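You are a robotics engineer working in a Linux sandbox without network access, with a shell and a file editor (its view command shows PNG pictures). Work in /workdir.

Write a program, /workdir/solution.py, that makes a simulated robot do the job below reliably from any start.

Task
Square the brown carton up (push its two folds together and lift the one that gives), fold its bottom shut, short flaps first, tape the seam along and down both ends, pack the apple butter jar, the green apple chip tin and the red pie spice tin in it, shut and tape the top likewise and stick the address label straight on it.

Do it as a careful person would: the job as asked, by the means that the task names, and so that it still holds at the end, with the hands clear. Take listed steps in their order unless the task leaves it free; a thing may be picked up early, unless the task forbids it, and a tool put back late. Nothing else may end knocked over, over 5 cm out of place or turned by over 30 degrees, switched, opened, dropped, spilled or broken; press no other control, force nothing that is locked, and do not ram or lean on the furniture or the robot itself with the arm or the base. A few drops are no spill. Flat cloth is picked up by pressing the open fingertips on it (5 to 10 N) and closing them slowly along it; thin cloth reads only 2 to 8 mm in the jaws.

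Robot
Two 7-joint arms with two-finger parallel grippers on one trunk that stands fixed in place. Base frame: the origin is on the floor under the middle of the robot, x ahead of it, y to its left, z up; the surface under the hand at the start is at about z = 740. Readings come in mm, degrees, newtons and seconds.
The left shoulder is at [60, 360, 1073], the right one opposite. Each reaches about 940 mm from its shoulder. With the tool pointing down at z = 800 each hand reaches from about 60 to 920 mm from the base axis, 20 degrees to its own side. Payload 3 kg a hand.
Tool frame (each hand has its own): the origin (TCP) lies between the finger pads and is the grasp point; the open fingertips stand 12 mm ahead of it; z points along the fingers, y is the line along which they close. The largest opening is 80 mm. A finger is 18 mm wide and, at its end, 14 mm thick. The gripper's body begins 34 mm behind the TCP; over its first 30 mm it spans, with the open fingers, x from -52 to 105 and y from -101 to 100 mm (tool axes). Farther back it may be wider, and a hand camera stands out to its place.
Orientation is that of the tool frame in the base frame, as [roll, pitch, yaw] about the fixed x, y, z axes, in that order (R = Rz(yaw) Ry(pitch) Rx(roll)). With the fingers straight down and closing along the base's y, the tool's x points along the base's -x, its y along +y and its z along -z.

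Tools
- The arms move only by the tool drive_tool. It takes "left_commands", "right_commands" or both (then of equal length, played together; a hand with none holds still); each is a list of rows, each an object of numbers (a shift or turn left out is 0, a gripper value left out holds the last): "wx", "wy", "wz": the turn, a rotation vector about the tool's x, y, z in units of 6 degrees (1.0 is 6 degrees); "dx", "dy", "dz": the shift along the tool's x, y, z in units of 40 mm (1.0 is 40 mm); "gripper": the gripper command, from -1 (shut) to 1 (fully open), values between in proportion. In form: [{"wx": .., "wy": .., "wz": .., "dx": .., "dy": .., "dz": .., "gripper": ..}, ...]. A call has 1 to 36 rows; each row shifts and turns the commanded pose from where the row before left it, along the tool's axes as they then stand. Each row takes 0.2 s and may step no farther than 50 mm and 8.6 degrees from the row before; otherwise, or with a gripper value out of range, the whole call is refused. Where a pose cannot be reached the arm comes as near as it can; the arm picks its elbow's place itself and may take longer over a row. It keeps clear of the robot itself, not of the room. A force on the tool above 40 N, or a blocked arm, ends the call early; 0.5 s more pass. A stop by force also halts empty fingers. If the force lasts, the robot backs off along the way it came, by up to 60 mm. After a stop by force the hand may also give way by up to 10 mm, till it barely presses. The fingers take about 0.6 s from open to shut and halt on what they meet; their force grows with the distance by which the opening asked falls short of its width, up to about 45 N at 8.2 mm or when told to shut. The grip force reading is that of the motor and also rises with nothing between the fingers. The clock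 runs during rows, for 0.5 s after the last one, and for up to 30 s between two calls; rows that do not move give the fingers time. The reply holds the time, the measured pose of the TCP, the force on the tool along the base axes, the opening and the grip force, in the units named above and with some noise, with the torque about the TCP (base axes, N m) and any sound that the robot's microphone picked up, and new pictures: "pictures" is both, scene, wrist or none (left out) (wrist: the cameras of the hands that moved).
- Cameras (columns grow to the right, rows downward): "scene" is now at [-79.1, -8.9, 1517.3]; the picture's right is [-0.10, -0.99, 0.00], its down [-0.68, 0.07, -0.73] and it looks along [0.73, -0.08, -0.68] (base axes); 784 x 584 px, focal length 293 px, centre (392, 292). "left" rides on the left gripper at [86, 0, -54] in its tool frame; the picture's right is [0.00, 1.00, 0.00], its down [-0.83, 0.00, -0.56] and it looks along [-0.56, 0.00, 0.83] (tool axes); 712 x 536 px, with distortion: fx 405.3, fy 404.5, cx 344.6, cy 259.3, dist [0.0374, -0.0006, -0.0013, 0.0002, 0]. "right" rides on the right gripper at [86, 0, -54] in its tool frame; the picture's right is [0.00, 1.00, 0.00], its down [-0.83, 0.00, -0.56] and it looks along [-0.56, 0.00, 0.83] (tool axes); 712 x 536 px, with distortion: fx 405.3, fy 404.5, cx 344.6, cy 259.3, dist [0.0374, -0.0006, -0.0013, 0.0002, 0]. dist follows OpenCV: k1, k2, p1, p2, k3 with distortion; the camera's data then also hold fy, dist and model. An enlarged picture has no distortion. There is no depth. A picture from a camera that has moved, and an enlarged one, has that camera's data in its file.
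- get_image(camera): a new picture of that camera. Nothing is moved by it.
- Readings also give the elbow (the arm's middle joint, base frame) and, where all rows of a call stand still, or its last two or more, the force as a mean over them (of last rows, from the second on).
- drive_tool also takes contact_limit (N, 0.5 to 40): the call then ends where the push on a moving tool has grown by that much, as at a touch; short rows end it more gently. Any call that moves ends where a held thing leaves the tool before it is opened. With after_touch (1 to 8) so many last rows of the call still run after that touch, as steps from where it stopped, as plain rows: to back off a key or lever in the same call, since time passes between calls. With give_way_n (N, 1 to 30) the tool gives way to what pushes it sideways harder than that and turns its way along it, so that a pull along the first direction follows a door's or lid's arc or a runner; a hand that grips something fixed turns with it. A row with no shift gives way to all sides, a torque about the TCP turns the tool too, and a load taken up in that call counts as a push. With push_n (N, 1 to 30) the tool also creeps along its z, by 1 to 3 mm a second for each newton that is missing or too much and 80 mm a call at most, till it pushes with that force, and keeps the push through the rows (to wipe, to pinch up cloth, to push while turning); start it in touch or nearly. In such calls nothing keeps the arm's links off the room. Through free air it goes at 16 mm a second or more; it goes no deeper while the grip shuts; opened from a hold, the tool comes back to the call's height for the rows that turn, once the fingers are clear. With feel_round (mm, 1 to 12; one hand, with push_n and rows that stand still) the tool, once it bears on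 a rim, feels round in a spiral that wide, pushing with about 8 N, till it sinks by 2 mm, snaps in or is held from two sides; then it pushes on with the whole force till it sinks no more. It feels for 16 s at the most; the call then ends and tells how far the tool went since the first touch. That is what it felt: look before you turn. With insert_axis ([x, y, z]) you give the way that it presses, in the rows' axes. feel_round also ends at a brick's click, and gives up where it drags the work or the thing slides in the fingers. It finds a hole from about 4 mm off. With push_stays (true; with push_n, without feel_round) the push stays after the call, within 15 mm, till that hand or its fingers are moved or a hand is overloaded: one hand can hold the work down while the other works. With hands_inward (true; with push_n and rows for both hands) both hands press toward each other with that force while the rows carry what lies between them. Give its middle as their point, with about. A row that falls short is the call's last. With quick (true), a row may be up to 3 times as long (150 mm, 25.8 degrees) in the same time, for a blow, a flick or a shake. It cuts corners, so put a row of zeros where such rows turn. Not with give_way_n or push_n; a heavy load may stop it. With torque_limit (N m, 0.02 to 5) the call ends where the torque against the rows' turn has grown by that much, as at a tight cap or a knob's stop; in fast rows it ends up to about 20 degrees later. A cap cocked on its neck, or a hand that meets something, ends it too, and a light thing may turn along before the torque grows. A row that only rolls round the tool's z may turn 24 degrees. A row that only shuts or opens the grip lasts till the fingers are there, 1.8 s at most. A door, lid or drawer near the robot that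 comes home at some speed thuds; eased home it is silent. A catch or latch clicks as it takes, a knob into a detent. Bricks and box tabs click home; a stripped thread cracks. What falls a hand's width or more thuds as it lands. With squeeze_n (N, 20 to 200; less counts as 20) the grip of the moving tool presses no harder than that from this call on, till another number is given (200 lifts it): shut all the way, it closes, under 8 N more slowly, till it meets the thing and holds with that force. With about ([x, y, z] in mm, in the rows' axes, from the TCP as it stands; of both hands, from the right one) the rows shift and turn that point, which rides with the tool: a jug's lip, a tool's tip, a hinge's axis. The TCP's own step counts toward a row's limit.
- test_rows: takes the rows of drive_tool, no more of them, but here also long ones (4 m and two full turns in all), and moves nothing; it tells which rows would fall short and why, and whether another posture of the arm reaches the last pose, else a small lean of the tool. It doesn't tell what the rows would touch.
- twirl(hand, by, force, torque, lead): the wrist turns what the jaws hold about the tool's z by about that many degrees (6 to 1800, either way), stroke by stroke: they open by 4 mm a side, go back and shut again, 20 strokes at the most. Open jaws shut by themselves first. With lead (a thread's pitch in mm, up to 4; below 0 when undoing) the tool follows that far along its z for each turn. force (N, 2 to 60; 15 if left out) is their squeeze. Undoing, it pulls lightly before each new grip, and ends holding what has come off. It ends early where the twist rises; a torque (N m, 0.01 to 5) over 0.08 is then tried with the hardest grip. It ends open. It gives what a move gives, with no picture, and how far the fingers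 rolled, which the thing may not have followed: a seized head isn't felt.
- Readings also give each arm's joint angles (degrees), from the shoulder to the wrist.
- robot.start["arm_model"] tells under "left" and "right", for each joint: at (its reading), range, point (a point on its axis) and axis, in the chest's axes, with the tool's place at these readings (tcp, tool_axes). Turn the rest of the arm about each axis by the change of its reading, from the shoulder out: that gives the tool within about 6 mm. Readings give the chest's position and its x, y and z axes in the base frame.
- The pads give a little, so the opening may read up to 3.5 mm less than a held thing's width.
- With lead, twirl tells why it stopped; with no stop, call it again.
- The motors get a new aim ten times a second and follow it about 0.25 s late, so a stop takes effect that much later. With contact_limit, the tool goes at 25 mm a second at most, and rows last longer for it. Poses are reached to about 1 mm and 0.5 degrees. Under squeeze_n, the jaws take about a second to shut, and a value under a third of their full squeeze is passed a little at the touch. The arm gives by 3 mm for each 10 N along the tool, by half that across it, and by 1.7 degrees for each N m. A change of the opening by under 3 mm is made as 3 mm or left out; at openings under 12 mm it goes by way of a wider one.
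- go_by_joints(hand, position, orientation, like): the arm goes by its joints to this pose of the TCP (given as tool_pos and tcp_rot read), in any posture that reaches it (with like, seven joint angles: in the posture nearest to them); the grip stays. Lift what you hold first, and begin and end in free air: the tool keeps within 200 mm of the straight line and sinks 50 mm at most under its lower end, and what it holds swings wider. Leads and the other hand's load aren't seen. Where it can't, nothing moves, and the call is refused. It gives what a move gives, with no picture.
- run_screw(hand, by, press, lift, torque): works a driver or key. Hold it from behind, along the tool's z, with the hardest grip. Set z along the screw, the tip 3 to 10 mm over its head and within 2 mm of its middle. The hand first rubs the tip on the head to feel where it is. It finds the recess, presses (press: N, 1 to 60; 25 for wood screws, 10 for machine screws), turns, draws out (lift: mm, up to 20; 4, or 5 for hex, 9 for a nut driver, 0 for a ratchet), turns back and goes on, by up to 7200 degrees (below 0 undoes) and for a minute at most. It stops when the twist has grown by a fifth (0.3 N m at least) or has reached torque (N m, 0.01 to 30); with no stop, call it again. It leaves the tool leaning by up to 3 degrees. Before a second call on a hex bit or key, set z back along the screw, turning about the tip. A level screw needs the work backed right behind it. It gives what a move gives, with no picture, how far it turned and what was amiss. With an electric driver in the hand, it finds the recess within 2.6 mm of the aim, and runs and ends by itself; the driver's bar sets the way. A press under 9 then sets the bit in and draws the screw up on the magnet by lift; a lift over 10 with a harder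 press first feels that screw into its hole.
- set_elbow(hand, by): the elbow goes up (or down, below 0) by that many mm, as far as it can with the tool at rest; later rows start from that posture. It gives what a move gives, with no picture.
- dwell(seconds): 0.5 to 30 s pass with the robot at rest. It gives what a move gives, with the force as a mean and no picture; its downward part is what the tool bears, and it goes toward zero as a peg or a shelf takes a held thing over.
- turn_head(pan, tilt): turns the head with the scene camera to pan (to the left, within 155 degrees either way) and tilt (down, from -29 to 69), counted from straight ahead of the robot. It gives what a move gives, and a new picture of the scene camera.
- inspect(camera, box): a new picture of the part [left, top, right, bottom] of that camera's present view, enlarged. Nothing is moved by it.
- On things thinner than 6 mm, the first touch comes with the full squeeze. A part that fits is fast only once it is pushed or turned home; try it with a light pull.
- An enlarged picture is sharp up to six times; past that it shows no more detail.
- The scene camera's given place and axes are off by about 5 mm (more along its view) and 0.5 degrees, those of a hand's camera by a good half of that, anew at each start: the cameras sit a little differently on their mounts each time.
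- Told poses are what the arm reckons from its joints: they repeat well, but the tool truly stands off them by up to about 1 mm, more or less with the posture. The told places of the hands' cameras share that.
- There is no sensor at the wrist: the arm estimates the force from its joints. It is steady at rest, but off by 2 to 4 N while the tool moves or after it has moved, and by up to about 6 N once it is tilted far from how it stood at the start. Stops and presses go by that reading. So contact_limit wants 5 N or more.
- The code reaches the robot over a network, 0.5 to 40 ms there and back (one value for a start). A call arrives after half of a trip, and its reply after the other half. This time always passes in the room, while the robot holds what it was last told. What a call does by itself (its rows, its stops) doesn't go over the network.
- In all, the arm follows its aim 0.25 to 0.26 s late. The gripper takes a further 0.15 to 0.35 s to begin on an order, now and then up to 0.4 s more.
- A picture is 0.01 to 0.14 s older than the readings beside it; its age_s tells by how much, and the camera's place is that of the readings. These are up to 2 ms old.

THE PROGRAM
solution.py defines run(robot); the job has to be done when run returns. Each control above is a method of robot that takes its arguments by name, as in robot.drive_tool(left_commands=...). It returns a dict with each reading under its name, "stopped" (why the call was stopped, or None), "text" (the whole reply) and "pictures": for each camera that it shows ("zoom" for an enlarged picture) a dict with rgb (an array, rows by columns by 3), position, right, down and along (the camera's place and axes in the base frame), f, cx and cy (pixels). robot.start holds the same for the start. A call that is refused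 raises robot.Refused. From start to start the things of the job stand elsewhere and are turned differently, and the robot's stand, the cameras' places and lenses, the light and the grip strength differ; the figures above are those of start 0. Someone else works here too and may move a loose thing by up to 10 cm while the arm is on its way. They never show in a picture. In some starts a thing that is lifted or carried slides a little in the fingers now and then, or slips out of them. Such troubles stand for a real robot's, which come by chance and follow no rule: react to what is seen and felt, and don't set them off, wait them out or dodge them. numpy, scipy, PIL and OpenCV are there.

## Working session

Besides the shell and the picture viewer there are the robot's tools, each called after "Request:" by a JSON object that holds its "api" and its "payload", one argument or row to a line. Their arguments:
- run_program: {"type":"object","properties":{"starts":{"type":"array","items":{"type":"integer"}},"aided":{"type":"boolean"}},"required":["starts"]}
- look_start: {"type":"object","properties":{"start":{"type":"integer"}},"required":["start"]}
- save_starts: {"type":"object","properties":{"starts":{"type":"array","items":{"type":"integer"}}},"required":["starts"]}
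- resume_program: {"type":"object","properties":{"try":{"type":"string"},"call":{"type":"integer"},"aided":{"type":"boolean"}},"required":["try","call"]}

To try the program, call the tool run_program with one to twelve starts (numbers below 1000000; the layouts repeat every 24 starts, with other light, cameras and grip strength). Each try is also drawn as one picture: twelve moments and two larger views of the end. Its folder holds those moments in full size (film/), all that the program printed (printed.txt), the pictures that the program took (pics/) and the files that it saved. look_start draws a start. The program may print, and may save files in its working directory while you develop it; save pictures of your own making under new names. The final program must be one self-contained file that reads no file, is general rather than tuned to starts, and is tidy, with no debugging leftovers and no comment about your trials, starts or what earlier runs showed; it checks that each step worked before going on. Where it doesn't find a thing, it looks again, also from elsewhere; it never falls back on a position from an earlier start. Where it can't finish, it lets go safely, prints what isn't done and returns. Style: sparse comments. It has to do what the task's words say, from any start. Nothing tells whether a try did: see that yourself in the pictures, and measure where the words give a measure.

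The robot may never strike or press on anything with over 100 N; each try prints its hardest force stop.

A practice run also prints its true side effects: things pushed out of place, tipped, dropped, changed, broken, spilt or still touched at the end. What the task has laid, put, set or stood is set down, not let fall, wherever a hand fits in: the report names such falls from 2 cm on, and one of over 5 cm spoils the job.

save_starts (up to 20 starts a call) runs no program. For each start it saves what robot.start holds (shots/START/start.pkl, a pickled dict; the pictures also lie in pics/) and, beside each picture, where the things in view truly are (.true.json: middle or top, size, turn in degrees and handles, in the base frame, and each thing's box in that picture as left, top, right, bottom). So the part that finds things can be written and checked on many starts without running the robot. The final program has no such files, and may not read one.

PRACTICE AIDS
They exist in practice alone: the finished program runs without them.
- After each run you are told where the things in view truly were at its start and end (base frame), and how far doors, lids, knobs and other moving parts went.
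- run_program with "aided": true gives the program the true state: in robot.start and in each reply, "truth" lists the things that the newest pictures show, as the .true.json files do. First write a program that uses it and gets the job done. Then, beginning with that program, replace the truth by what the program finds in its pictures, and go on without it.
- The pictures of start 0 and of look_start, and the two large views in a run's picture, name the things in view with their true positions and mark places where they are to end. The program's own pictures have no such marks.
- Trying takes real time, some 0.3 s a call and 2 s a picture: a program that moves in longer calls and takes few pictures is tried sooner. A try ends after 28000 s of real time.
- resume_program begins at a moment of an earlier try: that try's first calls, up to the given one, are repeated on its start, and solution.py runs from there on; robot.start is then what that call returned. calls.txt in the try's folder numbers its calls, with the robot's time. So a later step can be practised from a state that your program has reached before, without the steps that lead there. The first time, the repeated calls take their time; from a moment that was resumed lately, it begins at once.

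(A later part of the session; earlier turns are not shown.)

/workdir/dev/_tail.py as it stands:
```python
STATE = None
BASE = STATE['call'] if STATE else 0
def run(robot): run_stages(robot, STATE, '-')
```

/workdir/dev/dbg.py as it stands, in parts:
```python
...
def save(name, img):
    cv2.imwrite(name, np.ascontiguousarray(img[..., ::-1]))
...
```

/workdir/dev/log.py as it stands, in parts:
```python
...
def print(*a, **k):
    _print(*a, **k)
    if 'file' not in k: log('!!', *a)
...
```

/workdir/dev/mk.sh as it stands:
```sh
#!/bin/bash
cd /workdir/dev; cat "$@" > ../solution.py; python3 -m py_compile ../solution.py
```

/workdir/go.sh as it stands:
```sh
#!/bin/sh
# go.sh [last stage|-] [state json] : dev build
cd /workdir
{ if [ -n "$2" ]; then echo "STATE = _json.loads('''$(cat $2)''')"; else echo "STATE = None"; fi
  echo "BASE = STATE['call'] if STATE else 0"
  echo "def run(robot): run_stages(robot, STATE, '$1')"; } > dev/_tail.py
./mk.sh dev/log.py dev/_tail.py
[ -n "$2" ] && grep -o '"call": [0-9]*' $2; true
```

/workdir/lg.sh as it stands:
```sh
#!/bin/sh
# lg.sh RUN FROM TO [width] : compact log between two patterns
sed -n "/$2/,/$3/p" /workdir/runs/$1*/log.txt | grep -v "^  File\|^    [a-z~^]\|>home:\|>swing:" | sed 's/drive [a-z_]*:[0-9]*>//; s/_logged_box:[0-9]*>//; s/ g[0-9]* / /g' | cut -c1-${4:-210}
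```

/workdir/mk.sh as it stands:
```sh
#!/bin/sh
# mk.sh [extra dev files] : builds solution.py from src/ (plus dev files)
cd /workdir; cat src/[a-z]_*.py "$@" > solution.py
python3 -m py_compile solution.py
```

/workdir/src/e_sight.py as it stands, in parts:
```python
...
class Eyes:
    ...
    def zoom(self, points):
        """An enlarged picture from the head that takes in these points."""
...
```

```bash
cd /workdir && cat src/j_pack.py src/k_label.py src/z_run.py dev/log.py
```

```text
# ---------------------------------------------------------------- turning over and packing

def tip_on_end(job):
    """Two level hands take the carton by its long walls and turn it a quarter, its bottom going away."""
    locate_standing(job, SHUT)
    arms, start = job.arms, job.box.copy()
    ahead, left = heading(start[2]), heading(start[2] + 90)
    back, up = 62, 150
    reach = HALF_LENGTH + CARD / 2 + back
    end = level(job.site.work) + 60 * ahead + 90 * Y

    def hands(legs, off):
        """Each leg: the angle turned, the height of the grip and how far it has come to the end."""
        grip = level(start) - back * ahead
        return [[pose(grip + t * (end - grip) + z * Z + side * (85.5 + off) * left, rot(left, angle - 20) @ aim(-side * left, Z))
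                 for angle, z, t in legs] for side in (1, -1)]

    arms.move(*hands([(0, 240, 0)], 55), jaws={'left': 34, 'right': 34})
    arms.move(*hands([(0, up, 0)], 16), step=25)
    arms.move(*hands([(0, up, 0)], -4), step=5, wait=2)
    way = [(a, up * cos(a) + reach * sin(a) + 14, a / 90) for a in range(0, 91, 10)]
    arms.move(*hands(way, -4), step=15, turn=6)
    arms.move(*hands([(90, reach - 1, 1)], -4), step=4, wait=1)
    arms.move(*hands([(90, reach - 1, 1)], 10), step=5)
    arms.move(*hands([(90, reach + 50, 1)], 30), step=25)
    job.box = V(*(end + (LONG_HINGE + FLAP - up) * ahead)[:2], start[2])
    job.locate_box('on its end', carton_on_end)


def stand_upright(job):
    arms, work = job.arms, job.site.work
    job.locate_box('on its end', carton_on_end)
    ahead = heading(job.box[2])
    T = hang_by_flap(job, level(job.box, TABLE + 2 * HALF_LENGTH + CARD / 2) - SHORT_HINGE * ahead, ahead)
    hanging = pose(level(job.box, TABLE + 270), down(job.box[2] + 90))
    U = pose(level(work, TABLE + 150) + HALF_LENGTH * heading(work[2]), down(work[2] + 90))
    arms.go('left', [shifted(T, 50 * Z), between(shifted(T, 90 * Z), hanging, 0.5), hanging, shifted(U, 45 * Z)], step=25, turn=6)
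    arms.go('left', U, step=8, wait=2)
    arms.grip('left', 30)
    arms.go('left', shifted(U, 60 * Z), step=15)
    job.box, job.bottom_up = work.copy(), False
    locate_standing(job, OPEN)


def spread_long_flaps(job):
    """Bends them outward, so that the hand's body can come down to the rim."""
    def at(hand, angle, off=0, up=0):
        inward = heading(job.box[2] + (-90 if hand == 'left' else 90))
        along, inner = sin(angle) * inward + cos(angle) * Z, cos(angle) * inward - sin(angle) * Z
        point = level(job.box, job.rim() + up) - HALF_WIDTH * inward + 48 * along + (1.75 + off) * inner
        return touching(aim(sin(20) * inward - cos(20) * Z, -inward), point, inner)

    arms = job.arms
    locate_standing(job, job.flaps, close=True)
    arms.move(*[[at(h, 0, -30, 120), at(h, 0, 16, 50)] for h in HANDS], jaws={'left': 60, 'right': 60})
    arms.move(*[[at(h, 0, 16)] + [at(h, a) for a in range(-10, -101, -15)] for h in HANDS], step=10, wait=2)
    arms.move(*[[at(h, -70), at(h, -45, 5), at(h, -45, 5, 100), HOME[h]] for h in HANDS], step=25)
    locate_standing(job, SPREAD, OPEN)
    if job.flaps[[LEFT, RIGHT]].max() > -30:
        raise Trouble('the long flaps have not stayed spread')


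def erect_long_flaps(job):
    """Pushes them just past upright; they spring back to lean out a little, clear of the short flaps."""
    def at(hand, angle, off=0, up=0):
        inward = heading(job.box[2] + (-90 if hand == 'left' else 90))
        along, outer = sin(angle) * inward + cos(angle) * Z, sin(angle) * Z - cos(angle) * inward
        R = aim(sin(22) * inward - cos(22) * Z, -inward)
        point = level(job.box, job.rim() + up) - (HALF_WIDTH + off) * inward + 52 * along + 1.75 * outer
        return pose(point - R @ V(-9, 0, TIP), R)

    arms = job.arms
    locate_standing(job, job.flaps)
    arms.move(*[[at(h, -50, 35, 100), at(h, -50, 35)] for h in HANDS], jaws={'left': 60, 'right': 60}, step=30)
    arms.move(*[[at(h, a) for a in np.linspace(-50, 7, 6)] for h in HANDS], step=12, wait=2)
    arms.move(*[[at(h, -38), at(h, -38, 20, 100), HOME[h]] for h in HANDS], step=25)
    locate_standing(job, SPREAD / 4, SPREAD)
    if job.flaps[[LEFT, RIGHT]].min() < -25:
        raise Trouble('the long flaps have not come up')


def goods_inside(job):
    """The goods seen in the open carton, each with its place along it."""
    view = job.eyes.look_over('left', job.box, 350, 100, job.box[2] + 180)
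    inside = {}
    for good in GOODS:
        plan = Plan((job.box[0] - 100, job.box[0] + 100), (job.box[1] - 70, job.box[1] + 70), TABLE + good.height)
        for blob in plan.blobs(plan.tone(view, good.colour) > 0.5, 500, 14)[:1]:
            place, share = fit(lambda p: placed(pose(6 * Z), lid(good, p)), blob.mean(0), [view], good.colour)
            inside[good] = level((place if share > 0.5 else blob.mean(0)) - job.box[:2], 0) @ heading(job.box[2])
    return inside


def pack_good(good, job):
    """The jar goes to the far end, the green tin to the near one and the small red tin between them."""
    arms = job.arms
    locate_standing(job, job.flaps)
    inside = goods_inside(job) if job.lifted == good else job.packed
    if good not in inside:
        job.locate_good(good)
        grasp = best_clasp(good, job.goods, [good.tilt], SHALLOW)
        if grasp is None:
            raise Trouble(f'the hand cannot get at the {good.name}')
        T = take_good(job, good, grasp[1])
        job.lifted = good
        lower_into_box(job, good, T, np.mean(list(inside.values())) if len(inside) == 2 else good.along)
        inside = goods_inside(job)
    if good not in inside:
        raise Trouble(f'the {good.name} is not seen in the carton')
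    job.packed = inside
    del job.goods[good]


def lower_into_box(job, good, T, along):
    """Goes as deep as the hand's body lets it, which comes to lie on the spread flaps."""
    arms, width = job.arms, job.arms.opening('left')
    z = job.rim() + 2 - 37 * cos(good.tilt) + 22 * abs(sin(good.tilt))
    high = job.rim() + FLAP + good.height + 15
    arms.go('left', pose(level(T[:3, 3], high), T[:3, :3]), step=25)
    for across in (0, 12, -12):
        U = clasp(job.on_box(along, across, 0), z, job.box[2] + 180, good.tilt)
        arms.go('left', [pose(level(U[:3, 3], max(z + 62, arms.aimed['left'][2, 3])), U[:3, :3]), shifted(U, 62 * Z)], step=25, wait=1)
        if not holds(arms, good):
            raise Trouble(f'the {good.name} slipped out of the fingers')
        if not arms.go('left', U, step=5, wait=1, contact_limit=14) or arms.pose('left')[2, 3] < z + 12:
            break
        arms.go('left', shifted(U, 62 * Z), step=15)
    else:
        raise Trouble(f'there is no room for the {good.name} in the carton')
    arms.grip('left', width + 12)
    arms.go('left', pose(level(U[:3, 3], high), U[:3, :3]), step=25)


# ---------------------------------------------------------------- the label

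LABEL_ACROSS = -28  # as on the leaflet, it lies toward the front wall


def pinch_at(hand, tip, azimuth, pitch):
    """One finger over the other, their tips at that point and the camera on the arm's own side."""
    R = aim(cos(pitch) * heading(azimuth) - sin(pitch) * Z, heading(azimuth + (90 if hand == 'left' else -90)))
    return pose(tip - TIP * R[:, 2], R)


def pinch_posture(hand, T):
    """The leeway and the joint angles of the best posture with the wrist turned over and the elbow out."""
    side = 1 if hand == 'left' else -1
    return max(((margin, q.tolist()) for q, margin in zip(*postures(hand, T))
                if side * q[4] > 60 and q[1] > 0 and side * q[2] < 0), default=(-90, None))


def locate_label(job):
    place = job.eyes.search('address label', find_label, 'right')
    hand = max(HANDS, key=lambda h: leeway(h, camera_over(place, 270, 110, place[2] + 180)))
    view = job.eyes.look_over(hand, place, 270, 110, place[2] + 180)
    job.arms.home()
    place = best_fit(label_sheet, [place], view, 'white', 0.6, reaches=(8, 4, 2))
    if place is None:
        raise Trouble('the address label is not where it was')
    job.label = place


def take_label(job):
    """Pinches the end that stands out from the feeder and peels the label back off its liner."""
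    locate_label(job)
    arms, place = job.arms, job.label

    def at(hand, along, dz):
        return pinch_at(hand, level(place, LABEL_Z + dz) + (along - 41) * heading(place[2]), place[2], 42)

    def white_on_feeder():
        view = job.eyes.look(hand)
        return share_of(view, 'white', carry(standing(place, LABEL_Z), block(range(-20, 41, 5), range(-25, 26, 5), (0,))))

    hand = max(HANDS, key=lambda h: min(pinch_posture(h, at(h, *leg))[0] for leg in ((-14, 0), (46, 112))))
    arms.swing(hand, at(hand, 10, 150), pinch_posture(hand, at(hand, -14, 0))[1] or HOME_JOINTS[hand])
    arms.go(hand, [at(hand, 10, 150), at(hand, -14, 45)], jaws=40, step=25)
    arms.go(hand, [at(hand, -14, 3), at(hand, 0, 0)], step=8, wait=1)
    before = white_on_feeder()
    if before < 0.25:
        raise Trouble('the address label is not under the fingers')
    arms.go(hand, at(hand, 0, 10), jaws=0, step=2, wait=3)
    arms.go(hand, [at(hand, n - n * cos(45), n * sin(45)) for n in (18, 48, 88, 128, 158)], step=8, wait=2)
    if white_on_feeder() > before / 2:
        arms.grip(hand, 40)
        raise Trouble('the address label has stayed on the feeder')
    return hand


def stick_label(job):
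    """Lets the hanging end land first and lays the rest down from there."""
    locate_standing(job, SHUT, close=True)
    hand = job.attempt(take_label)
    arms, azimuth = job.arms, job.box[2]
    far_end = job.on_box(54, LABEL_ACROSS, job.rim() + 2)

    def at(along, dz):
        return pinch_at(hand, far_end + along * heading(azimuth) + dz * Z, azimuth, 40)

    arms.go(hand, [shifted(arms.aimed[hand], 50 * Z), at(-57, 130), at(-57, 88)], step=25, wait=3)
    arms.go(hand, [at(-57, 76), at(-68, 66), at(-80, 47), at(-89, 28), at(-93, 19)], step=4, wait=1)
    arms.grip(hand, 20, wait=3)
    arms.go(hand, [at(-105, 21), at(-125, 24)], step=3, wait=1)
    arms.go(hand, at(-130, 70), step=10)


def label_on_top(job):
    """The label's place on the carton: along, across and the angle to the seam."""
    view = locate_standing(job, SHUT, close=True)[1]
    top = standing(job.box, job.rim() + 2)
    plan = Plan((job.box[0] - 110, job.box[0] + 110), (job.box[1] - 80, job.box[1] + 80), top[2, 3])
    sheets = plan.blobs((plan.tone(view, 'card') < 0.3) & (plan.tone(view, 'white') > 0.55), 4000, 10, 14)
    starts = [V(0, LABEL_ACROSS, 0)] + [V(*carry(inverse(top), level(m))[:2], wrap(a - job.box[2], 180))
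                                        for m, a, _, _ in map(rectangle, sheets[:1])]
    place = best_fit(lambda p: placed(top @ pose(-LABEL_Z * Z), label_sheet(p)), starts, view, 'white', 0.6)
    if place is None:
        raise Trouble('the address label is not seen on the carton')
    return place


def press_label(job):
    arms = job.arms
    along, across, _ = label_on_top(job)
    for offset in (42, 14, -14, -42):
        T = pose(job.on_box(along + offset, across, job.rim() + 2 + TIP), down(job.box[2] + 180))
        arms.go('left', shifted(T, 14 * Z), jaws=30, step=25)
        arms.go('left', shifted(T, -4 * Z), step=5, wait=2)
        arms.go('left', shifted(T, 14 * Z), step=8)
    skew = label_on_top(job)[2]
    if abs(skew) > 5:
        print(f'The label lies {abs(skew):.0f} degrees askew.')


# ---------------------------------------------------------------- the job

STEPS = (  # what it is, how it is done and how often it may be tried
    ('finding the things', look_round, 2),
    ('making room', make_room, 1),
    ('squaring the carton up', square_up, 4),
    ('standing it bottom up', stand_bottom_up, 3),
    ('folding the bottom shut', fold_flaps, 4),
    ('taping the bottom', tape_seam, 3),
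    ('tipping the carton on end', tip_on_end, 3),
    ('standing it upright', stand_upright, 3),
    ('spreading the top flaps', spread_long_flaps, 3),
    *((f'packing the {good.name}', partial(pack_good, good), 4) for good in GOODS),
    ('raising the top flaps', erect_long_flaps, 3),
    ('folding the top shut', fold_flaps, 4),
    ('taping the top', tape_seam, 3),
    ('putting the tape gun back', return_gun, 3),
    ('sticking the label on', stick_label, 1),
    ('pressing the label down', press_label, 2))


def run(robot):
    job = Job(robot)
    for k, (_, step, tries) in enumerate(STEPS):
        try:
            job.attempt(step, tries)
        except Exception as trouble:
            print(f'Stopped: {trouble}. Not done: {", ".join(name for name, _, _ in STEPS[k:])}.')
            job.arms.let_go()
            return
    print('The carton is packed, taped and labelled.')


# ---- dev logging
import json as _json, traceback as _tb
np.set_printoptions(precision=1, suppress=True, linewidth=200)
SEEN = {}
LOG = open('log.txt', 'w')
def log(*a): print(*a, file=LOG, flush=True)
def both(*a): print(*a); log(*a)
class Spy:
    def __init__(self, robot): self.r, self.n, self.start, self.t, self.Refused = robot, 0, robot.start, 0, robot.Refused
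    def __getattr__(self, name):
        def f(**kw):
            r = getattr(self.r, name)(**kw); self.n += 1; self.t = r.get('time_s', self.t)
            T = {t['name']: t for t in r.get('truth', [])}
            who = [f'{x.name}:{x.lineno}' for x in _tb.extract_stack()[:-1] if x.name not in ('call', 'move', 'go', 'grip', 'look', 'zoom', 'zoom_at', 'attempt', 'run', '<module>', '_run_code', '_run_module_as_main', 'run_path', '_run_module_code')][-2:]
            s = f'{self.n + BASE} [{self.t:.1f}] {name[:5]} ' + '>'.join(who)
            if name in ('inspect', 'get_image'):
                SEEN.clear(); SEEN.update(T)
                c = T.get('brown carton')
                s += ' ' + ' '.join(f"{n[13:].replace(' flap','').replace('bottom','B').replace('top','T')}={v['now']}" for n, v in sorted(T.items()) if 'now' in v and abs(v['now']) > .9 and 'back wall' not in n) + (f" {c['centre']} {c['yaw']} {c['tilt']}" if c else '')
            elif name != 'test_rows':
                for h in HANDS:
                    if h + '_commands' in kw or kw.get('hand') == h or name == 'dwell':
                        s += f" |{h[0]} p" + ','.join(f'{v:.1f}' for v in r[h+'_tool_pos']) + ' F' + ','.join(f'{v:.1f}' for v in r[h+'_force']) + f" o{r[h+'_opening']:.1f} g{r[h+'_grasp_force']:.0f} q" + ','.join(f'{v:.0f}' for v in r[h+'_joint angles'])
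                if r['stopped']: s += f" STOP {r['stopped']}"
                s += ' ' + ' '.join(l[:170] for l in r['text'].split('\n') if not l.startswith(('time_s','left_','right_','left joints','right joints','chest','head','stops so far','stopped in','hardest')))
            log(s)
            return r
        return f
def dump(job, name, n):
    d = dict(lenses={k: (l.grey.tolist(), l.error.tolist()) for k, l in job.eyes.lenses.items()},
             table=[float(job.eyes.table.front), float(job.eyes.table.left), None if job.eyes.table.leaflet is None else job.eyes.table.leaflet.tolist()],
             goods={g.name: list(map(float, p)) for g, p in job.goods.items()}, site=[job.site.work.tolist(), job.site.flat.tolist(), float(job.site.shelf)],
             call=n, stage=name, bottom_up=job.bottom_up, flaps=list(map(float, job.flaps)), packed={g.name: float(a) for g, a in job.packed.items()}, **{k: getattr(job, k).tolist() for k in ('box', 'gun', 'gun_home', 'label')})
    _json.dump(d, open(f'state_{name}.json', 'w'))
def restore(job, d):
    for k, (g, e) in d['lenses'].items(): job.eyes.lenses[k].grey, job.eyes.lenses[k].error = V(*g), V(*e)
    t = d['table']; job.eyes.table = Table(t[0], t[1], None if t[2] is None else np.array(t[2]))
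    job.goods = {g: V(*d['goods'][g.name]) for g in GOODS if g.name in d['goods']}
    job.site = Site(V(*d['site'][0]), V(*d['site'][1]), d['site'][2])
    for k in ('box', 'gun', 'gun_home', 'label'): setattr(job, k, V(*d.get(k, d['gun'])))
    job.bottom_up = d.get('bottom_up', True); job.flaps = V(*d.get('flaps', OPEN)); job.packed = {g: d['packed'][g.name] for g in GOODS if g.name in d.get('packed', {})}
    job.eyes.wide = job.eyes.look('scene')
_locate_box = Job.locate_box
def _logged_box(self, name, *a, **k):
    r = _locate_box(self, name, *a, **k); log('      box', name, self.box, r[0]); return r
Job.locate_box = _logged_box
_print = print
def print(*a, **k):
    _print(*a, **k)
    if 'file' not in k: log('!!', *a)
def both(*a): print(*a)
def _wrap(name, show=lambda a, r: r):
    f = globals()[name]
    def g(*a, **k):
        r = f(*a, **k); log('      ' + name, show(a, r)); return r
    globals()[name] = g
_wrap('near_flap_angle'); _wrap('taped'); _wrap('label_on_top'); _wrap('goods_inside', lambda a, r: {g.colour: round(float(v), 1) for g, v in r.items()})
NAMES = 'look room square stand fold1 tape1 tip upright spread jar green red erect fold2 tape2 gunback label press'.split()
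def run_stages(robot, state=None, last=None):
    spy = Spy(robot); job = Job(spy); stages = list(zip(NAMES, STEPS))
    if state:
        restore(job, state); stages = stages[NAMES.index(state['stage']) + 1:]
    for name, (_, f, tries) in stages:
        try: job.attempt(f, tries)
        except Exception as t:
            print(f'FAILED {name} at call {spy.n + BASE}: {t!r}'); log(_tb.format_exc()); return job
        dump(job, name, spy.n + BASE); log(f'== {name} done, call {spy.n + BASE}, t={spy.t:.0f} box {job.box}')
        if name == last: break
    print(f'done to {name}, call {spy.n + BASE}')
    return job
```

```bash
cd /workdir && ./go.sh -
```

```text
(no output)
```

Request:
{"api": "run_program", "payload": {
  "starts": [0,3],
  "aided": true
}}

```text
start 0: the program ran to its end; ended at 934 s after 414 calls; force stops 0; side effects: green apple chip tin was let fall 2 cm into its place; red pie spice tin was let fall 2 cm into its place; picture: runs/055_start0/film.png
truly, at the start (base frame, mm): brown carton middle [646.0, -33.0, 742.0], turned -85.0 degrees; apple butter jar middle [726.0, 272.0, 773.0], turned 1.0 degrees; brown carton inside top [601.0, -38.0, 813.0], turned -85.0 degrees; green apple chip tin middle [732.0, 158.0, 775.0], turned -71.0 degrees; red pie spice tin middle [810.0, 46.0, 767.0], turned 113.0 degrees; address label middle [626.0, -371.0, 815.0], turned -71.0 degrees; brown carton back bottom flap middle [573.0, -181.0, 751.0], turned to 0.0 degrees (shut 90.0, open 0.0); label feeder middle [650.0, -362.0, 777.0], turned -71.0 degrees; brown carton back wall middle [659.0, -173.0, 751.0], turned to 178.0 degrees (shut 90.0, open 0.0); brown carton left bottom flap middle [561.0, -11.0, 748.0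], turned to 0.0 degrees (shut 90.0, open 0.0); brown carton left wall middle [643.0, -3.0, 748.0], turned to 2.0 degrees (shut 90.0, open 0.0); brown carton front bottom flap middle [560.0, -42.0, 742.0], turned to 0.0 degrees (shut 90.0, open 0.0); brown carton back top flap middle [745.0, -164.0, 751.0], turned to 0.0 degrees (shut 90.0, open 0.0); brown carton left top flap middle [725.0, 5.0, 748.0], turned to 0.0 degrees (shut 90.0, open 0.0); brown carton front top flap middle [731.0, -25.0, 742.0], turned to 0.0 degrees (shut 90.0, open 0.0)
truly, at the end (base frame, mm): brown carton middle [612.0, -64.0, 792.0], turned -178.0 degrees; address label middle [608.0, -20.0, 845.0], turned -87.0 degrees; label feeder middle [650.0, -362.0, 777.0], turned -71.0 degrees; red tape gun middle [733.0, -523.0, 769.0], turned -7.0 degrees
truly, parts that move: brown carton back bottom flap turns from 90 (shut) to 0 (open) degrees: 0 at the start, -17 to 90.3 on the way, 90 at the end; brown carton back wall turns from 90 (shut) to 0 (open) degrees: 178 at the start, 45 to 178 on the way, 90.1 at the end; brown carton left bottom flap turns from 90 (shut) to 0 (open) degrees: 0 at the start, 0 to 110.4 on the way, 89.7 at the end; brown carton left wall turns from 90 (shut) to 0 (open) degrees: 2 at the start, 2 to 135 on the way, 89.9 at the end; brown carton front bottom flap turns from 90 (shut) to 0 (open) degrees: 0 at the start, 0 to 90.3 on the way, 90 at the end; brown carton back top flap turns from 90 (shut) to 0 (open) degrees: 0 at the start, -96.7 to 90.1 on the way, 90.1 at the end; brown carton left top flap turns from 90 (shut) to 0 (open) degrees: 0 at the start, -9 to 107.3 on the way, 89.7 at the end; brown carton front top flap turns from 90 (shut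) to 0 (open) degrees: 0 at the start, -96.9 to 90.2 on the way, 90 at the end
done to press, call 414

start 3: the program ran to its end; ended at 957 s after 434 calls; force stops 0; side effects: green apple chip tin was let fall 2 cm into its place; red pie spice tin was let fall 2 cm into its place; picture: runs/055_start3/film.png
truly, at the start (base frame, mm): brown carton middle [680.0, 110.0, 742.0], turned -90.0 degrees; apple butter jar middle [656.0, 328.0, 773.0], turned -22.0 degrees; brown carton inside top [635.0, 110.0, 813.0], turned -90.0 degrees; green apple chip tin middle [789.0, 412.0, 775.0], turned -95.0 degrees; red pie spice tin middle [800.0, 318.0, 767.0], turned -48.0 degrees; address label middle [600.0, -240.0, 815.0], turned -90.0 degrees; label feeder middle [626.0, -240.0, 777.0], turned -90.0 degrees; brown carton right bottom flap middle [598.0, -60.0, 744.0], turned to -0.0 degrees (shut 90.0, open 0.0); brown carton back bottom flap middle [594.0, -30.0, 751.0], turned to 0.0 degrees (shut 90.0, open 0.0); brown carton right wall middle [680.0, -60.0, 744.0], turned to 2.0 degrees (shut 90.0, open 0.0); brown carton back wall middle [680.0, -30.0, 751.0], turned to 178.0 degrees (shut 90.0, open 0.0); brown carton right top flap middle [762.0, -60.0, 744.0], turned to -0.0 degrees (shut 90.0, open 0.0); brown carton back top flap middle [766.0, -30.0, 751.0], turned to 0.0 degrees (shut 90.0, open 0.0); red tape gun middle [729.0, -376.0, 769.0], turned 10.0 degrees; brown carton front bottom flap middle [594.0, 110.0, 742.0], turned to 0.0 degrees (shut 90.0, open 0.0); brown carton left bottom flap middle [598.0, 140.0, 748.0], turned to 0.0 degrees (shut 90.0, open 0.0)
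truly, at the end (base frame, mm): brown carton middle [610.0, -65.0, 792.0], turned -176.0 degrees; address label middle [606.0, -19.0, 845.0], turned -87.0 degrees; label feeder middle [626.0, -240.0, 777.0], turned -90.0 degrees; red tape gun middle [731.0, -377.0, 769.0], turned 10.0 degrees
truly, parts that move: brown carton right bottom flap turns from 90 (shut) to 0 (open) degrees: -0 at the start, -0 to 112.4 on the way, 89.8 at the end; brown carton back bottom flap turns from 90 (shut) to 0 (open) degrees: 0 at the start, -12.8 to 90.3 on the way, 90 at the end; brown carton right wall turns from 90 (shut) to 0 (open) degrees: 2 at the start, 2 to 135 on the way, 89.9 at the end; brown carton back wall turns from 90 (shut) to 0 (open) degrees: 178 at the start, 45 to 178 on the way, 90.1 at the end; brown carton right top flap turns from 90 (shut) to 0 (open) degrees: -0 at the start, -0 to 104.4 on the way, 89.7 at the end; brown carton back top flap turns from 90 (shut) to 0 (open) degrees: 0 at the start, -96.3 to 90 on the way, 90 at the end; brown carton front bottom flap turns from 90 (shut) to 0 (open) degrees: 0 at the start, 0 to 90.3 on the way, 90 at the end; brown carton left bottom flap turns from 90 (shut) to 0 (open) degrees: 0 at the start, 0 to 111.7 on the way, 89.7 at the end
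done to press, call 434
```

```bash
cd /workdir && ls runs | tail -4 && cp solution.py dev/sol_055.py && mkdir -p bak && cp -r src bak/src_055 && cat runs/055_start0/printed.txt | tail -5 && grep "==\|!!" runs/055_start0/log.txt runs/055_start3/log.txt | cut -c1-150
```

```text
053_start0
054_start0
055_start0
055_start3
done to press, call 414
runs/055_start0/log.txt:== look done, call 18, t=22 box [ 652.4 -103.   -84.6]
runs/055_start0/log.txt:== room done, call 57, t=86 box [ 652.4 -103.   -84.6]
runs/055_start0/log.txt:== square done, call 92, t=196 box [611.9 -35.1 -89.7]
runs/055_start0/log.txt:== stand done, call 103, t=221 box [607.7  12.8   1.2]
runs/055_start0/log.txt:== fold1 done, call 148, t=336 box [609.8  -3.    0.8]
runs/055_start0/log.txt:== tape1 done, call 193, t=444 box [608.2  -2.5   0.7]
runs/055_start0/log.txt:== tip done, call 207, t=472 box [639.7 100.    1.4]
runs/055_start0/log.txt:== upright done, call 218, t=497 box [610.   11.9   1. ]
runs/055_start0/log.txt:== spread done, call 226, t=518 box [609.4  11.7   0.7]
runs/055_start0/log.txt:== jar done, call 240, t=543 box [609.4  11.6   0.7]
runs/055_start0/log.txt:== green done, call 255, t=573 box [609.5  11.6   0.7]
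runs/055_start0/log.txt:== red done, call 270, t=600 box [609.4  11.6   0.7]
runs/055_start0/log.txt:== erect done, call 276, t=615 box [609.5  11.5   0.8]
runs/055_start0/log.txt:== fold2 done, call 321, t=731 box [609.2   8.3   2.3]
runs/055_start0/log.txt:== tape2 done, call 365, t=838 box [610.1   8.1   2.5]
runs/055_start0/log.txt:== gunback done, call 371, t=850 box [610.1   8.1   2.5]
runs/055_start0/log.txt:== label done, call 391, t=892 box [610.4   8.5   2.6]
runs/055_start0/log.txt:== press done, call 414, t=934 box [608.6   7.8   2.5]
runs/055_start0/log.txt:!! done to press, call 414
runs/055_start3/log.txt:== look done, call 19, t=25 box [680.7  39.5 -90.1]
runs/055_start3/log.txt:== room done, call 57, t=83 box [680.7  39.5 -90.1]
runs/055_start3/log.txt:== square done, call 92, t=191 box [614.7  53.6 -90.1]
runs/055_start3/log.txt:== stand done, call 103, t=216 box [608.3  12.3   1.3]
runs/055_start3/log.txt:== fold1 done, call 148, t=332 box [619.5   2.6   0.6]
runs/055_start3/log.txt:== tape1 done, call 203, t=455 box [619.7   2.2   0.7]
runs/055_start3/log.txt:== tip done, call 217, t=484 box [640.3  98.1   2.1]
runs/055_start3/log.txt:== upright done, call 228, t=507 box [612.9  10.6   1.5]
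runs/055_start3/log.txt:== spread done, call 236, t=529 box [611.7  10.9   1.4]
runs/055_start3/log.txt:== jar done, call 250, t=554 box [611.7  10.9   1.4]
runs/055_start3/log.txt:== green done, call 265, t=582 box [611.7  10.8   1.4]
runs/055_start3/log.txt:== red done, call 281, t=610 box [611.9  10.9   1.4]
runs/055_start3/log.txt:== erect done, call 287, t=625 box [611.3  10.2   1.2]
runs/055_start3/log.txt:== fold2 done, call 332, t=743 box [605.5   7.4   3.6]
runs/055_start3/log.txt:== tape2 done, call 379, t=855 box [606.5   7.3   3.6]
runs/055_start3/log.txt:== gunback done, call 391, t=875 box [606.5   7.3   3.6]
runs/055_start3/log.txt:== label done, call 411, t=916 box [607.2   7.6   3.5]
runs/055_start3/log.txt:== press done, call 434, t=957 box [605.8   7.3   3.5]
runs/055_start3/log.txt:!! done to press, call 434
```

View /workdir/runs/055_start0/film.png

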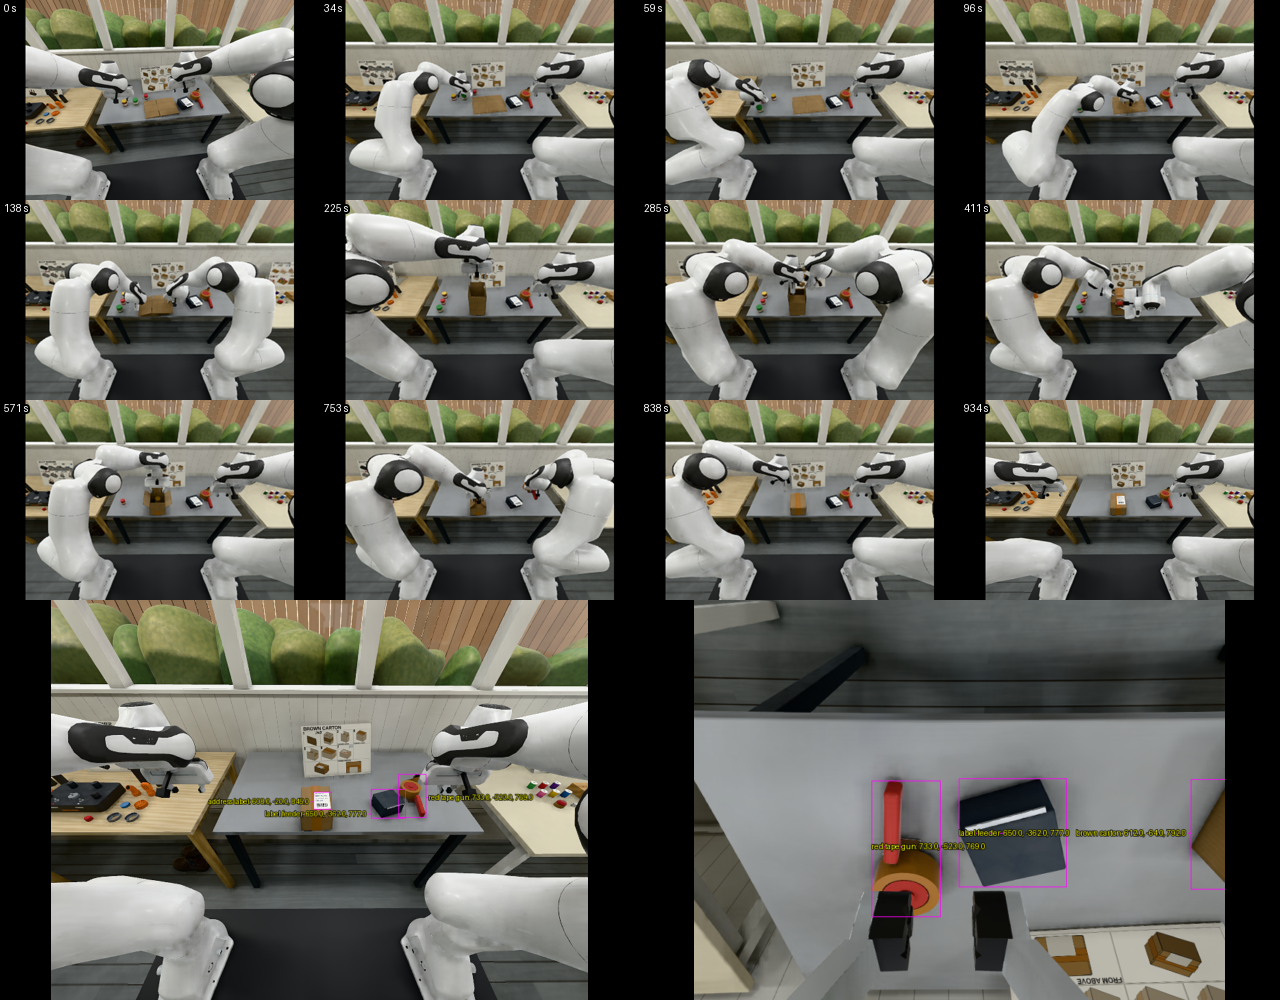

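```bash
cd /workdir && ls -l --time-style=full-iso runs/055_start0/state_look.json runs/055_start0/state_press.json runs/055_start0/film.png runs/055_start3/film.png runs/055_start0/pics | head -8; ls runs/055_start0/pics/*.png | wc -l; ls runs/055_start0/pics/*.png | tail -22; du -sh runs; df -h /workdir | tail -1; cat mont.py
```

```text
-rw-r--r-- 1 agent agent 1441851 1970-01-01 00:00:00.000000000 +0000 runs/055_start0/film.png
-rw-r--r-- 1 agent agent    1452 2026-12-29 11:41:03.001604197 +0000 runs/055_start0/state_look.json
-rw-r--r-- 1 agent agent    1432 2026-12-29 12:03:18.559951442 +0000 runs/055_start0/state_press.json
-rw-r--r-- 1 agent agent 1346795 1970-01-01 00:00:00.000000000 +0000 runs/055_start3/film.png

runs/055_start0/pics:
total 55040
-rw-r--r-- 1 agent agent    274 1970-01-01 00:00:00.000000000 +0000 000_left.json
97
runs/055_start0/pics/355_zoom.png
runs/055_start0/pics/357_left.png
runs/055_start0/pics/365_zoom.png
runs/055_start0/pics/367_left.png
runs/055_start0/pics/369_zoom.png
runs/055_start0/pics/371_left.png
runs/055_start0/pics/373_zoom.png
runs/055_start0/pics/375_right.png
runs/055_start0/pics/410_zoom.png
runs/055_start0/pics/413_left.png
runs/055_start0/pics/418_zoom.png
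runs/055_start0/pics/420_right.png
runs/055_start0/pics/422_zoom.png
runs/055_start0/pics/424_left.png
runs/055_start0/pics/426_zoom.png
runs/055_start0/pics/428_right.png
runs/055_start0/pics/433_right.png
runs/055_start0/pics/436_right.png
runs/055_start0/pics/445_zoom.png
runs/055_start0/pics/447_left.png
runs/055_start0/pics/462_zoom.png
runs/055_start0/pics/464_left.png
1.1G	runs
/dev/vda        252G  2.7G   79G   4% /
import sys
from PIL import Image, ImageDraw
import os
# usage: mont.py out cols width files...
out,cols,w=sys.argv[1],int(sys.argv[2]),int(sys.argv[3]); fs=sys.argv[4:]
h=int(w*.75); rows=(len(fs)+cols-1)//cols
im=Image.new('RGB',(cols*w,rows*h))
for i,f in enumerate(fs):
    a=Image.open(f).convert('RGB'); s=min(w/a.width,h/a.height); a=a.resize((int(a.width*s),int(a.height*s)),Image.LANCZOS)
    ImageDraw.Draw(a).text((3,3),os.path.basename(f)[:-4],fill=(255,255,0))
    im.paste(a,((i%cols)*w,(i//cols)*h))
im.save(out)
```

```bash
cd /workdir && grep -n "taped\|label_on_top\|goods_inside \|snap" runs/055_start0/log.txt runs/055_start3/log.txt | cut -c1-200
```

```text
runs/055_start0/log.txt:199:179 [412.4] drive tape_seam:1414>run_tape:1368 |r p411.6,-8.7,1018.5 F-5.6,-0.3,-5.7 o22.1 g44 q22,-9,11,152,119,56,-5 heard: snap
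runs/055_start0/log.txt:211:      taped True
runs/055_start0/log.txt:212:      taped True
runs/055_start0/log.txt:217:      taped True
runs/055_start0/log.txt:277:      goods_inside {'gold': 62.6}
runs/055_start0/log.txt:295:      goods_inside {'gold': 63.1, 'green': -41.2}
runs/055_start0/log.txt:313:      goods_inside {'gold': 62.2, 'green': -41.1, 'red': 8.7}
runs/055_start0/log.txt:410:350 [803.4] drive run_tape:1365>roll:1351 |r p356.1,-5.4,884.7 F-6.7,-1.3,-3.3 o22.1 g45 q10,14,23,157,134,71,-58 heard: rip, snap, rip
runs/055_start0/log.txt:411:351 [805.6] drive tape_seam:1414>run_tape:1368 |r p402.9,-4.0,942.7 F-3.8,-0.6,-4.3 o22.1 g45 q9,4,24,152,124,61,-23 heard: snap
runs/055_start0/log.txt:423:      taped True
runs/055_start0/log.txt:424:      taped True
runs/055_start0/log.txt:429:      taped True
runs/055_start0/log.txt:469:      label_on_top [ -2.2 -27.3   0.1]
runs/055_start0/log.txt:489:      label_on_top [ -2.2 -27.2   0.1]
runs/055_start3/log.txt:209:189 [422.8] drive tape_seam:1414>run_tape:1368 |r p408.7,-1.5,1012.6 F-1.2,-2.7,-4.4 o22.2 g30 q25,-8,10,153,123,56,-12 heard: snap
runs/055_start3/log.txt:221:      taped True
runs/055_start3/log.txt:222:      taped True
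runs/055_start3/log.txt:227:      taped True
runs/055_start3/log.txt:287:      goods_inside {'gold': 60.9}
runs/055_start3/log.txt:305:      goods_inside {'gold': 59.9, 'green': -46.2}
runs/055_start3/log.txt:324:      goods_inside {'gold': 60.3, 'green': -45.9, 'red': 4.2}
runs/055_start3/log.txt:424:364 [818.8] drive run_tape:1365>roll:1351 |r p352.7,-11.2,886.7 F-0.6,-1.6,-3.8 o22.4 g30 q9,13,23,158,131,72,-58 heard: rip, snap, rip
runs/055_start3/log.txt:425:365 [820.9] drive tape_seam:1414>run_tape:1368 |r p399.3,-8.4,945.2 F-1.9,-3.5,-5.1 o22.3 g30 q8,3,24,153,121,62,-22 heard: snap
runs/055_start3/log.txt:437:      taped True
runs/055_start3/log.txt:438:      taped True
runs/055_start3/log.txt:443:      taped True
runs/055_start3/log.txt:489:      label_on_top [ -0.2 -26.2  -0.2]
runs/055_start3/log.txt:509:      label_on_top [ -0.4 -26.1  -0.3]
```

```bash
cd /workdir && ls runs/055_start0/pics/*.png | sed -n '38,48p;84,88p' | xargs -n1 basename | tr '\n' ' '; ./lg.sh 055_start0 "== fold2" "== tape2" 230 | sed -n '14,52p'; python3 mont.py v/a.png 2 800 runs/055_start0/pics/410_zoom.png runs/055_start0/pics/413_left.png runs/055_start0/pics/462_zoom.png runs/055_start0/pics/464_left.png
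```

```text
156_left.png 168_zoom.png 170_left.png 178_zoom.png 180_left.png 182_zoom.png 184_left.png 187_zoom.png 189_right.png 227_zoom.png 230_left.png 410_zoom.png 413_left.png 418_zoom.png 420_right.png 422_zoom.png 333 [752.8] hold_flaps:1304 |l p532.8,3.8,918.1 F-0.6,0.4,0.5 o69.6 q21,19,16,118,-7,44,44 
334 [755.6] hold_flaps:1306 |l p534.1,2.6,858.2 F-1.7,0.9,10.9 o68.9 q23,26,14,118,-10,37,46 
335 [761.5] run_tape:1354 |r p802.0,12.3,1072.4 F-1.8,-1.0,-4.5 o22.1 q9,53,11,56,69,71,81 
336 [763.5] run_tape:1355 |r p787.9,11.4,974.4 F-1.9,-1.3,-5.3 o22.1 q8,57,12,62,70,68,71 
337 [765.6] bear:1341 |r p769.0,10.0,974.8 F3.5,0.7,-4.8 o22.1 q7,52,13,71,72,66,66 heard: rip
338 [769.2] roll:1351 |r p769.9,10.9,1042.6 F-1.8,-0.5,-6.8 o22.1 q7,47,13,70,71,68,74 heard: rip
339 [770.8] run_tape:1358 |r p781.1,11.5,1030.8 F-2.3,-0.7,-4.6 o22.1 q8,53,13,62,68,72,86 
340 [772.3] bear:1341 |r p781.0,11.1,1023.0 F-1.7,-0.9,2.8 o22.1 q8,54,13,61,68,72,86 heard: rip
341 [776.0] roll:1351 |r p707.2,8.0,1022.6 F-1.1,-0.1,2.4 o22.1 q6,38,13,87,75,69,76 heard: rip, rip, rip
342 [777.4] hold_from_the_side:1320 |l p532.6,4.5,876.3 F-0.6,0.9,-1.0 o69.6 q22,24,15,118,-9,39,45 
343 [782.2] hold_from_the_side:1321 |l p616.3,56.5,886.2 F-1.4,-0.6,0.2 o59.5 q-7,30,32,117,57,31,-117 
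344 [784.1] hold_from_the_side:1323 |l p616.0,57.4,859.0 F-5.4,0.1,17.9 o59.5 q-7,34,32,116,58,29,-120 
345 [789.7] roll:1351 |r p589.7,4.3,1021.1 F-2.8,-0.5,-3.0 o22.1 q5,20,16,114,82,65,65 heard: rip, rip, rip
346 [795.8] run_tape:1363 |r p342.1,-7.2,951.5 F-2.2,0.6,-4.0 o22.1 q12,-4,26,163,137,68,-48 
347 [797.4] bear:1341 |r p351.9,-7.0,951.2 F-2.0,-0.4,-4.9 o22.1 q11,-3,26,162,136,67,-48 
348 [798.7] bear:1341 |r p355.2,-6.3,950.5 F-7.0,-1.3,-3.9 o22.1 q11,-2,26,161,135,67,-46 heard: rip
349 [799.9] bear:1341 |r p355.8,-6.1,950.2 F-7.9,-1.6,-3.7 o22.1 q11,-2,25,161,135,67,-46 
350 [803.4] roll:1351 |r p356.1,-5.4,884.7 F-6.7,-1.3,-3.3 o22.1 q10,14,23,157,134,71,-58 heard: rip, snap, rip
351 [805.6] run_tape:1368 |r p402.9,-4.0,942.7 F-3.8,-0.6,-4.3 o22.1 q9,4,24,152,124,61,-23 heard: snap
352 [806.5] run_tape:1371 |r p376.8,-4.5,943.1 F-2.1,0.2,-4.5 o22.1 q10,1,25,156,127,62,-24 
353 [808.5] leave_seam:1378 |r p376.1,-5.4,1048.1 F-2.1,-1.2,-5.4 o22.1 q12,-20,24,158,122,58,-4 
354 [812.6] leave_seam:1380 |l p449.8,450.0,1051.7 F-0.4,0.9,-0.1 o59.5 q-40,-27,26,146,14,59,-24 
355 [815.0] leave_seam:1382 |r p598.2,4.4,1113.2 F-1.6,0.2,-4.4 o22.1 q6,12,16,113,82,65,64 
356 [821.3] put_gun_down:1278 |r p693.3,-535.5,797.7 F-0.8,-0.1,-3.9 o22.1 q-15,38,-0,114,11,12,-18 
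357 [823.3] put_gun_down:1279 |r p692.4,-535.3,773.0 F-1.0,0.7,-3.7 o22.1 q-15,41,0,112,11,10,-18 
358 [824.4] put_gun_down:1280 |r p692.5,-535.5,773.1 F-0.7,1.1,-0.6 o49.9 q-15,41,0,112,11,10,-18 
359 [825.8] put_gun_down:1281 |r p692.4,-534.9,871.8 F-1.9,0.6,-0.1 o49.9 q-13,29,-2,116,10,19,-16 
361 [828.7] inspe locate_box:792  [615.0, -63.0, 792.0] -177.0 90
      box standing [610.1   8.1   2.5] [90.9 84.8 90.  85.6 90.1]
      taped True
      taped True
362 [832.3] check_tape:1402 |l p644.2,129.6,967.3 F-0.5,1.1,-0.1 o79.4 q-17,26,42,107,-21,55,-43 
363 [835.4] look_over:699 |l p701.8,8.9,903.1 F-1.0,0.2,-0.1 o79.4 q-3,54,46,78,-40,65,-115 
364 [835.4] get_i check_tape:1403>look_over:700 back B=90.0 back T=90.1 front B=90.0 front T=90.0 left B=89.7 left T=89.8 left wall=89.9 right T=89.8 right wall=89.9 [615.0, -63.0, 792.0] -177.0 90
365 [838.4] check_tape:1404 |l p644.6,129.4,967.3 F-1.5,0.5,0.5 o79.4 q-17,26,42,107,-21,55,-42 
      taped True
== tape2 done, call 365, t=838 box [610.1   8.1   2.5]
```

View /workdir/v/a.png

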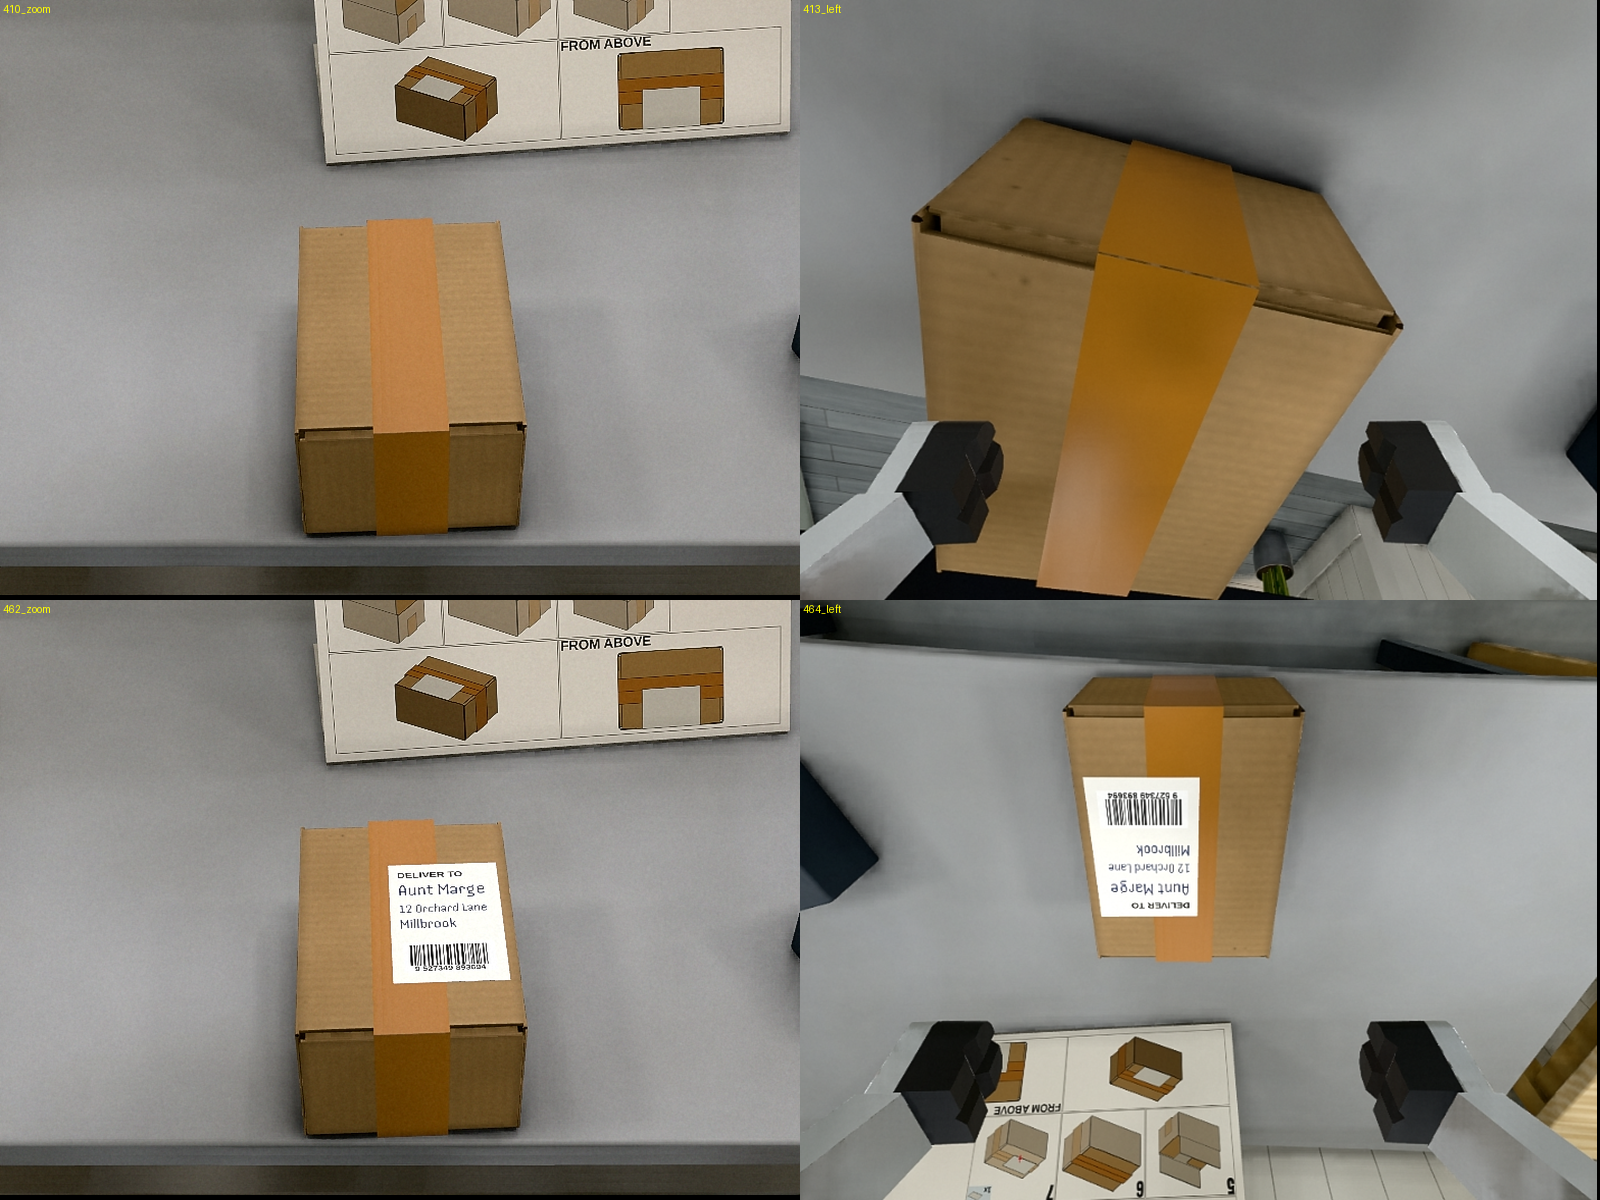

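```bash
cd /workdir && python3 - <<'E'
from PIL import Image, ImageOps
import numpy as np
ims=[]
for r,fs in (('055_start0',['369_zoom','410_zoom']),):
  for f in fs:
    a=Image.open(f'runs/{r}/pics/{f}.png').convert('RGB'); print(a.size)
    ims.append(a.crop((280,380,530,540)).resize((750,480),Image.BICUBIC))
import glob
z=sorted(glob.glob('runs/055_start3/pics/*zoom.png')); print([x[-12:] for x in z[-9:]])
for f in (z[-9],z[-1]):
    a=Image.open(f).convert('RGB'); ims.append(a.crop((280,380,530,540)).resize((750,480),Image.BICUBIC))
im=Image.new('RGB',(1500,960))
for i,a in enumerate(ims): im.paste(Image.fromarray(np.clip(np.array(a)*1.7,0,255).astype('uint8')),((i%2)*750,(i//2)*480))
im.save('v/a.png')
E
```

```text
(784, 584)
(784, 584)
['374_zoom.png', '378_zoom.png', '382_zoom.png', '423_zoom.png', '430_zoom.png', '440_zoom.png', '444_zoom.png', '463_zoom.png', '481_zoom.png']
```

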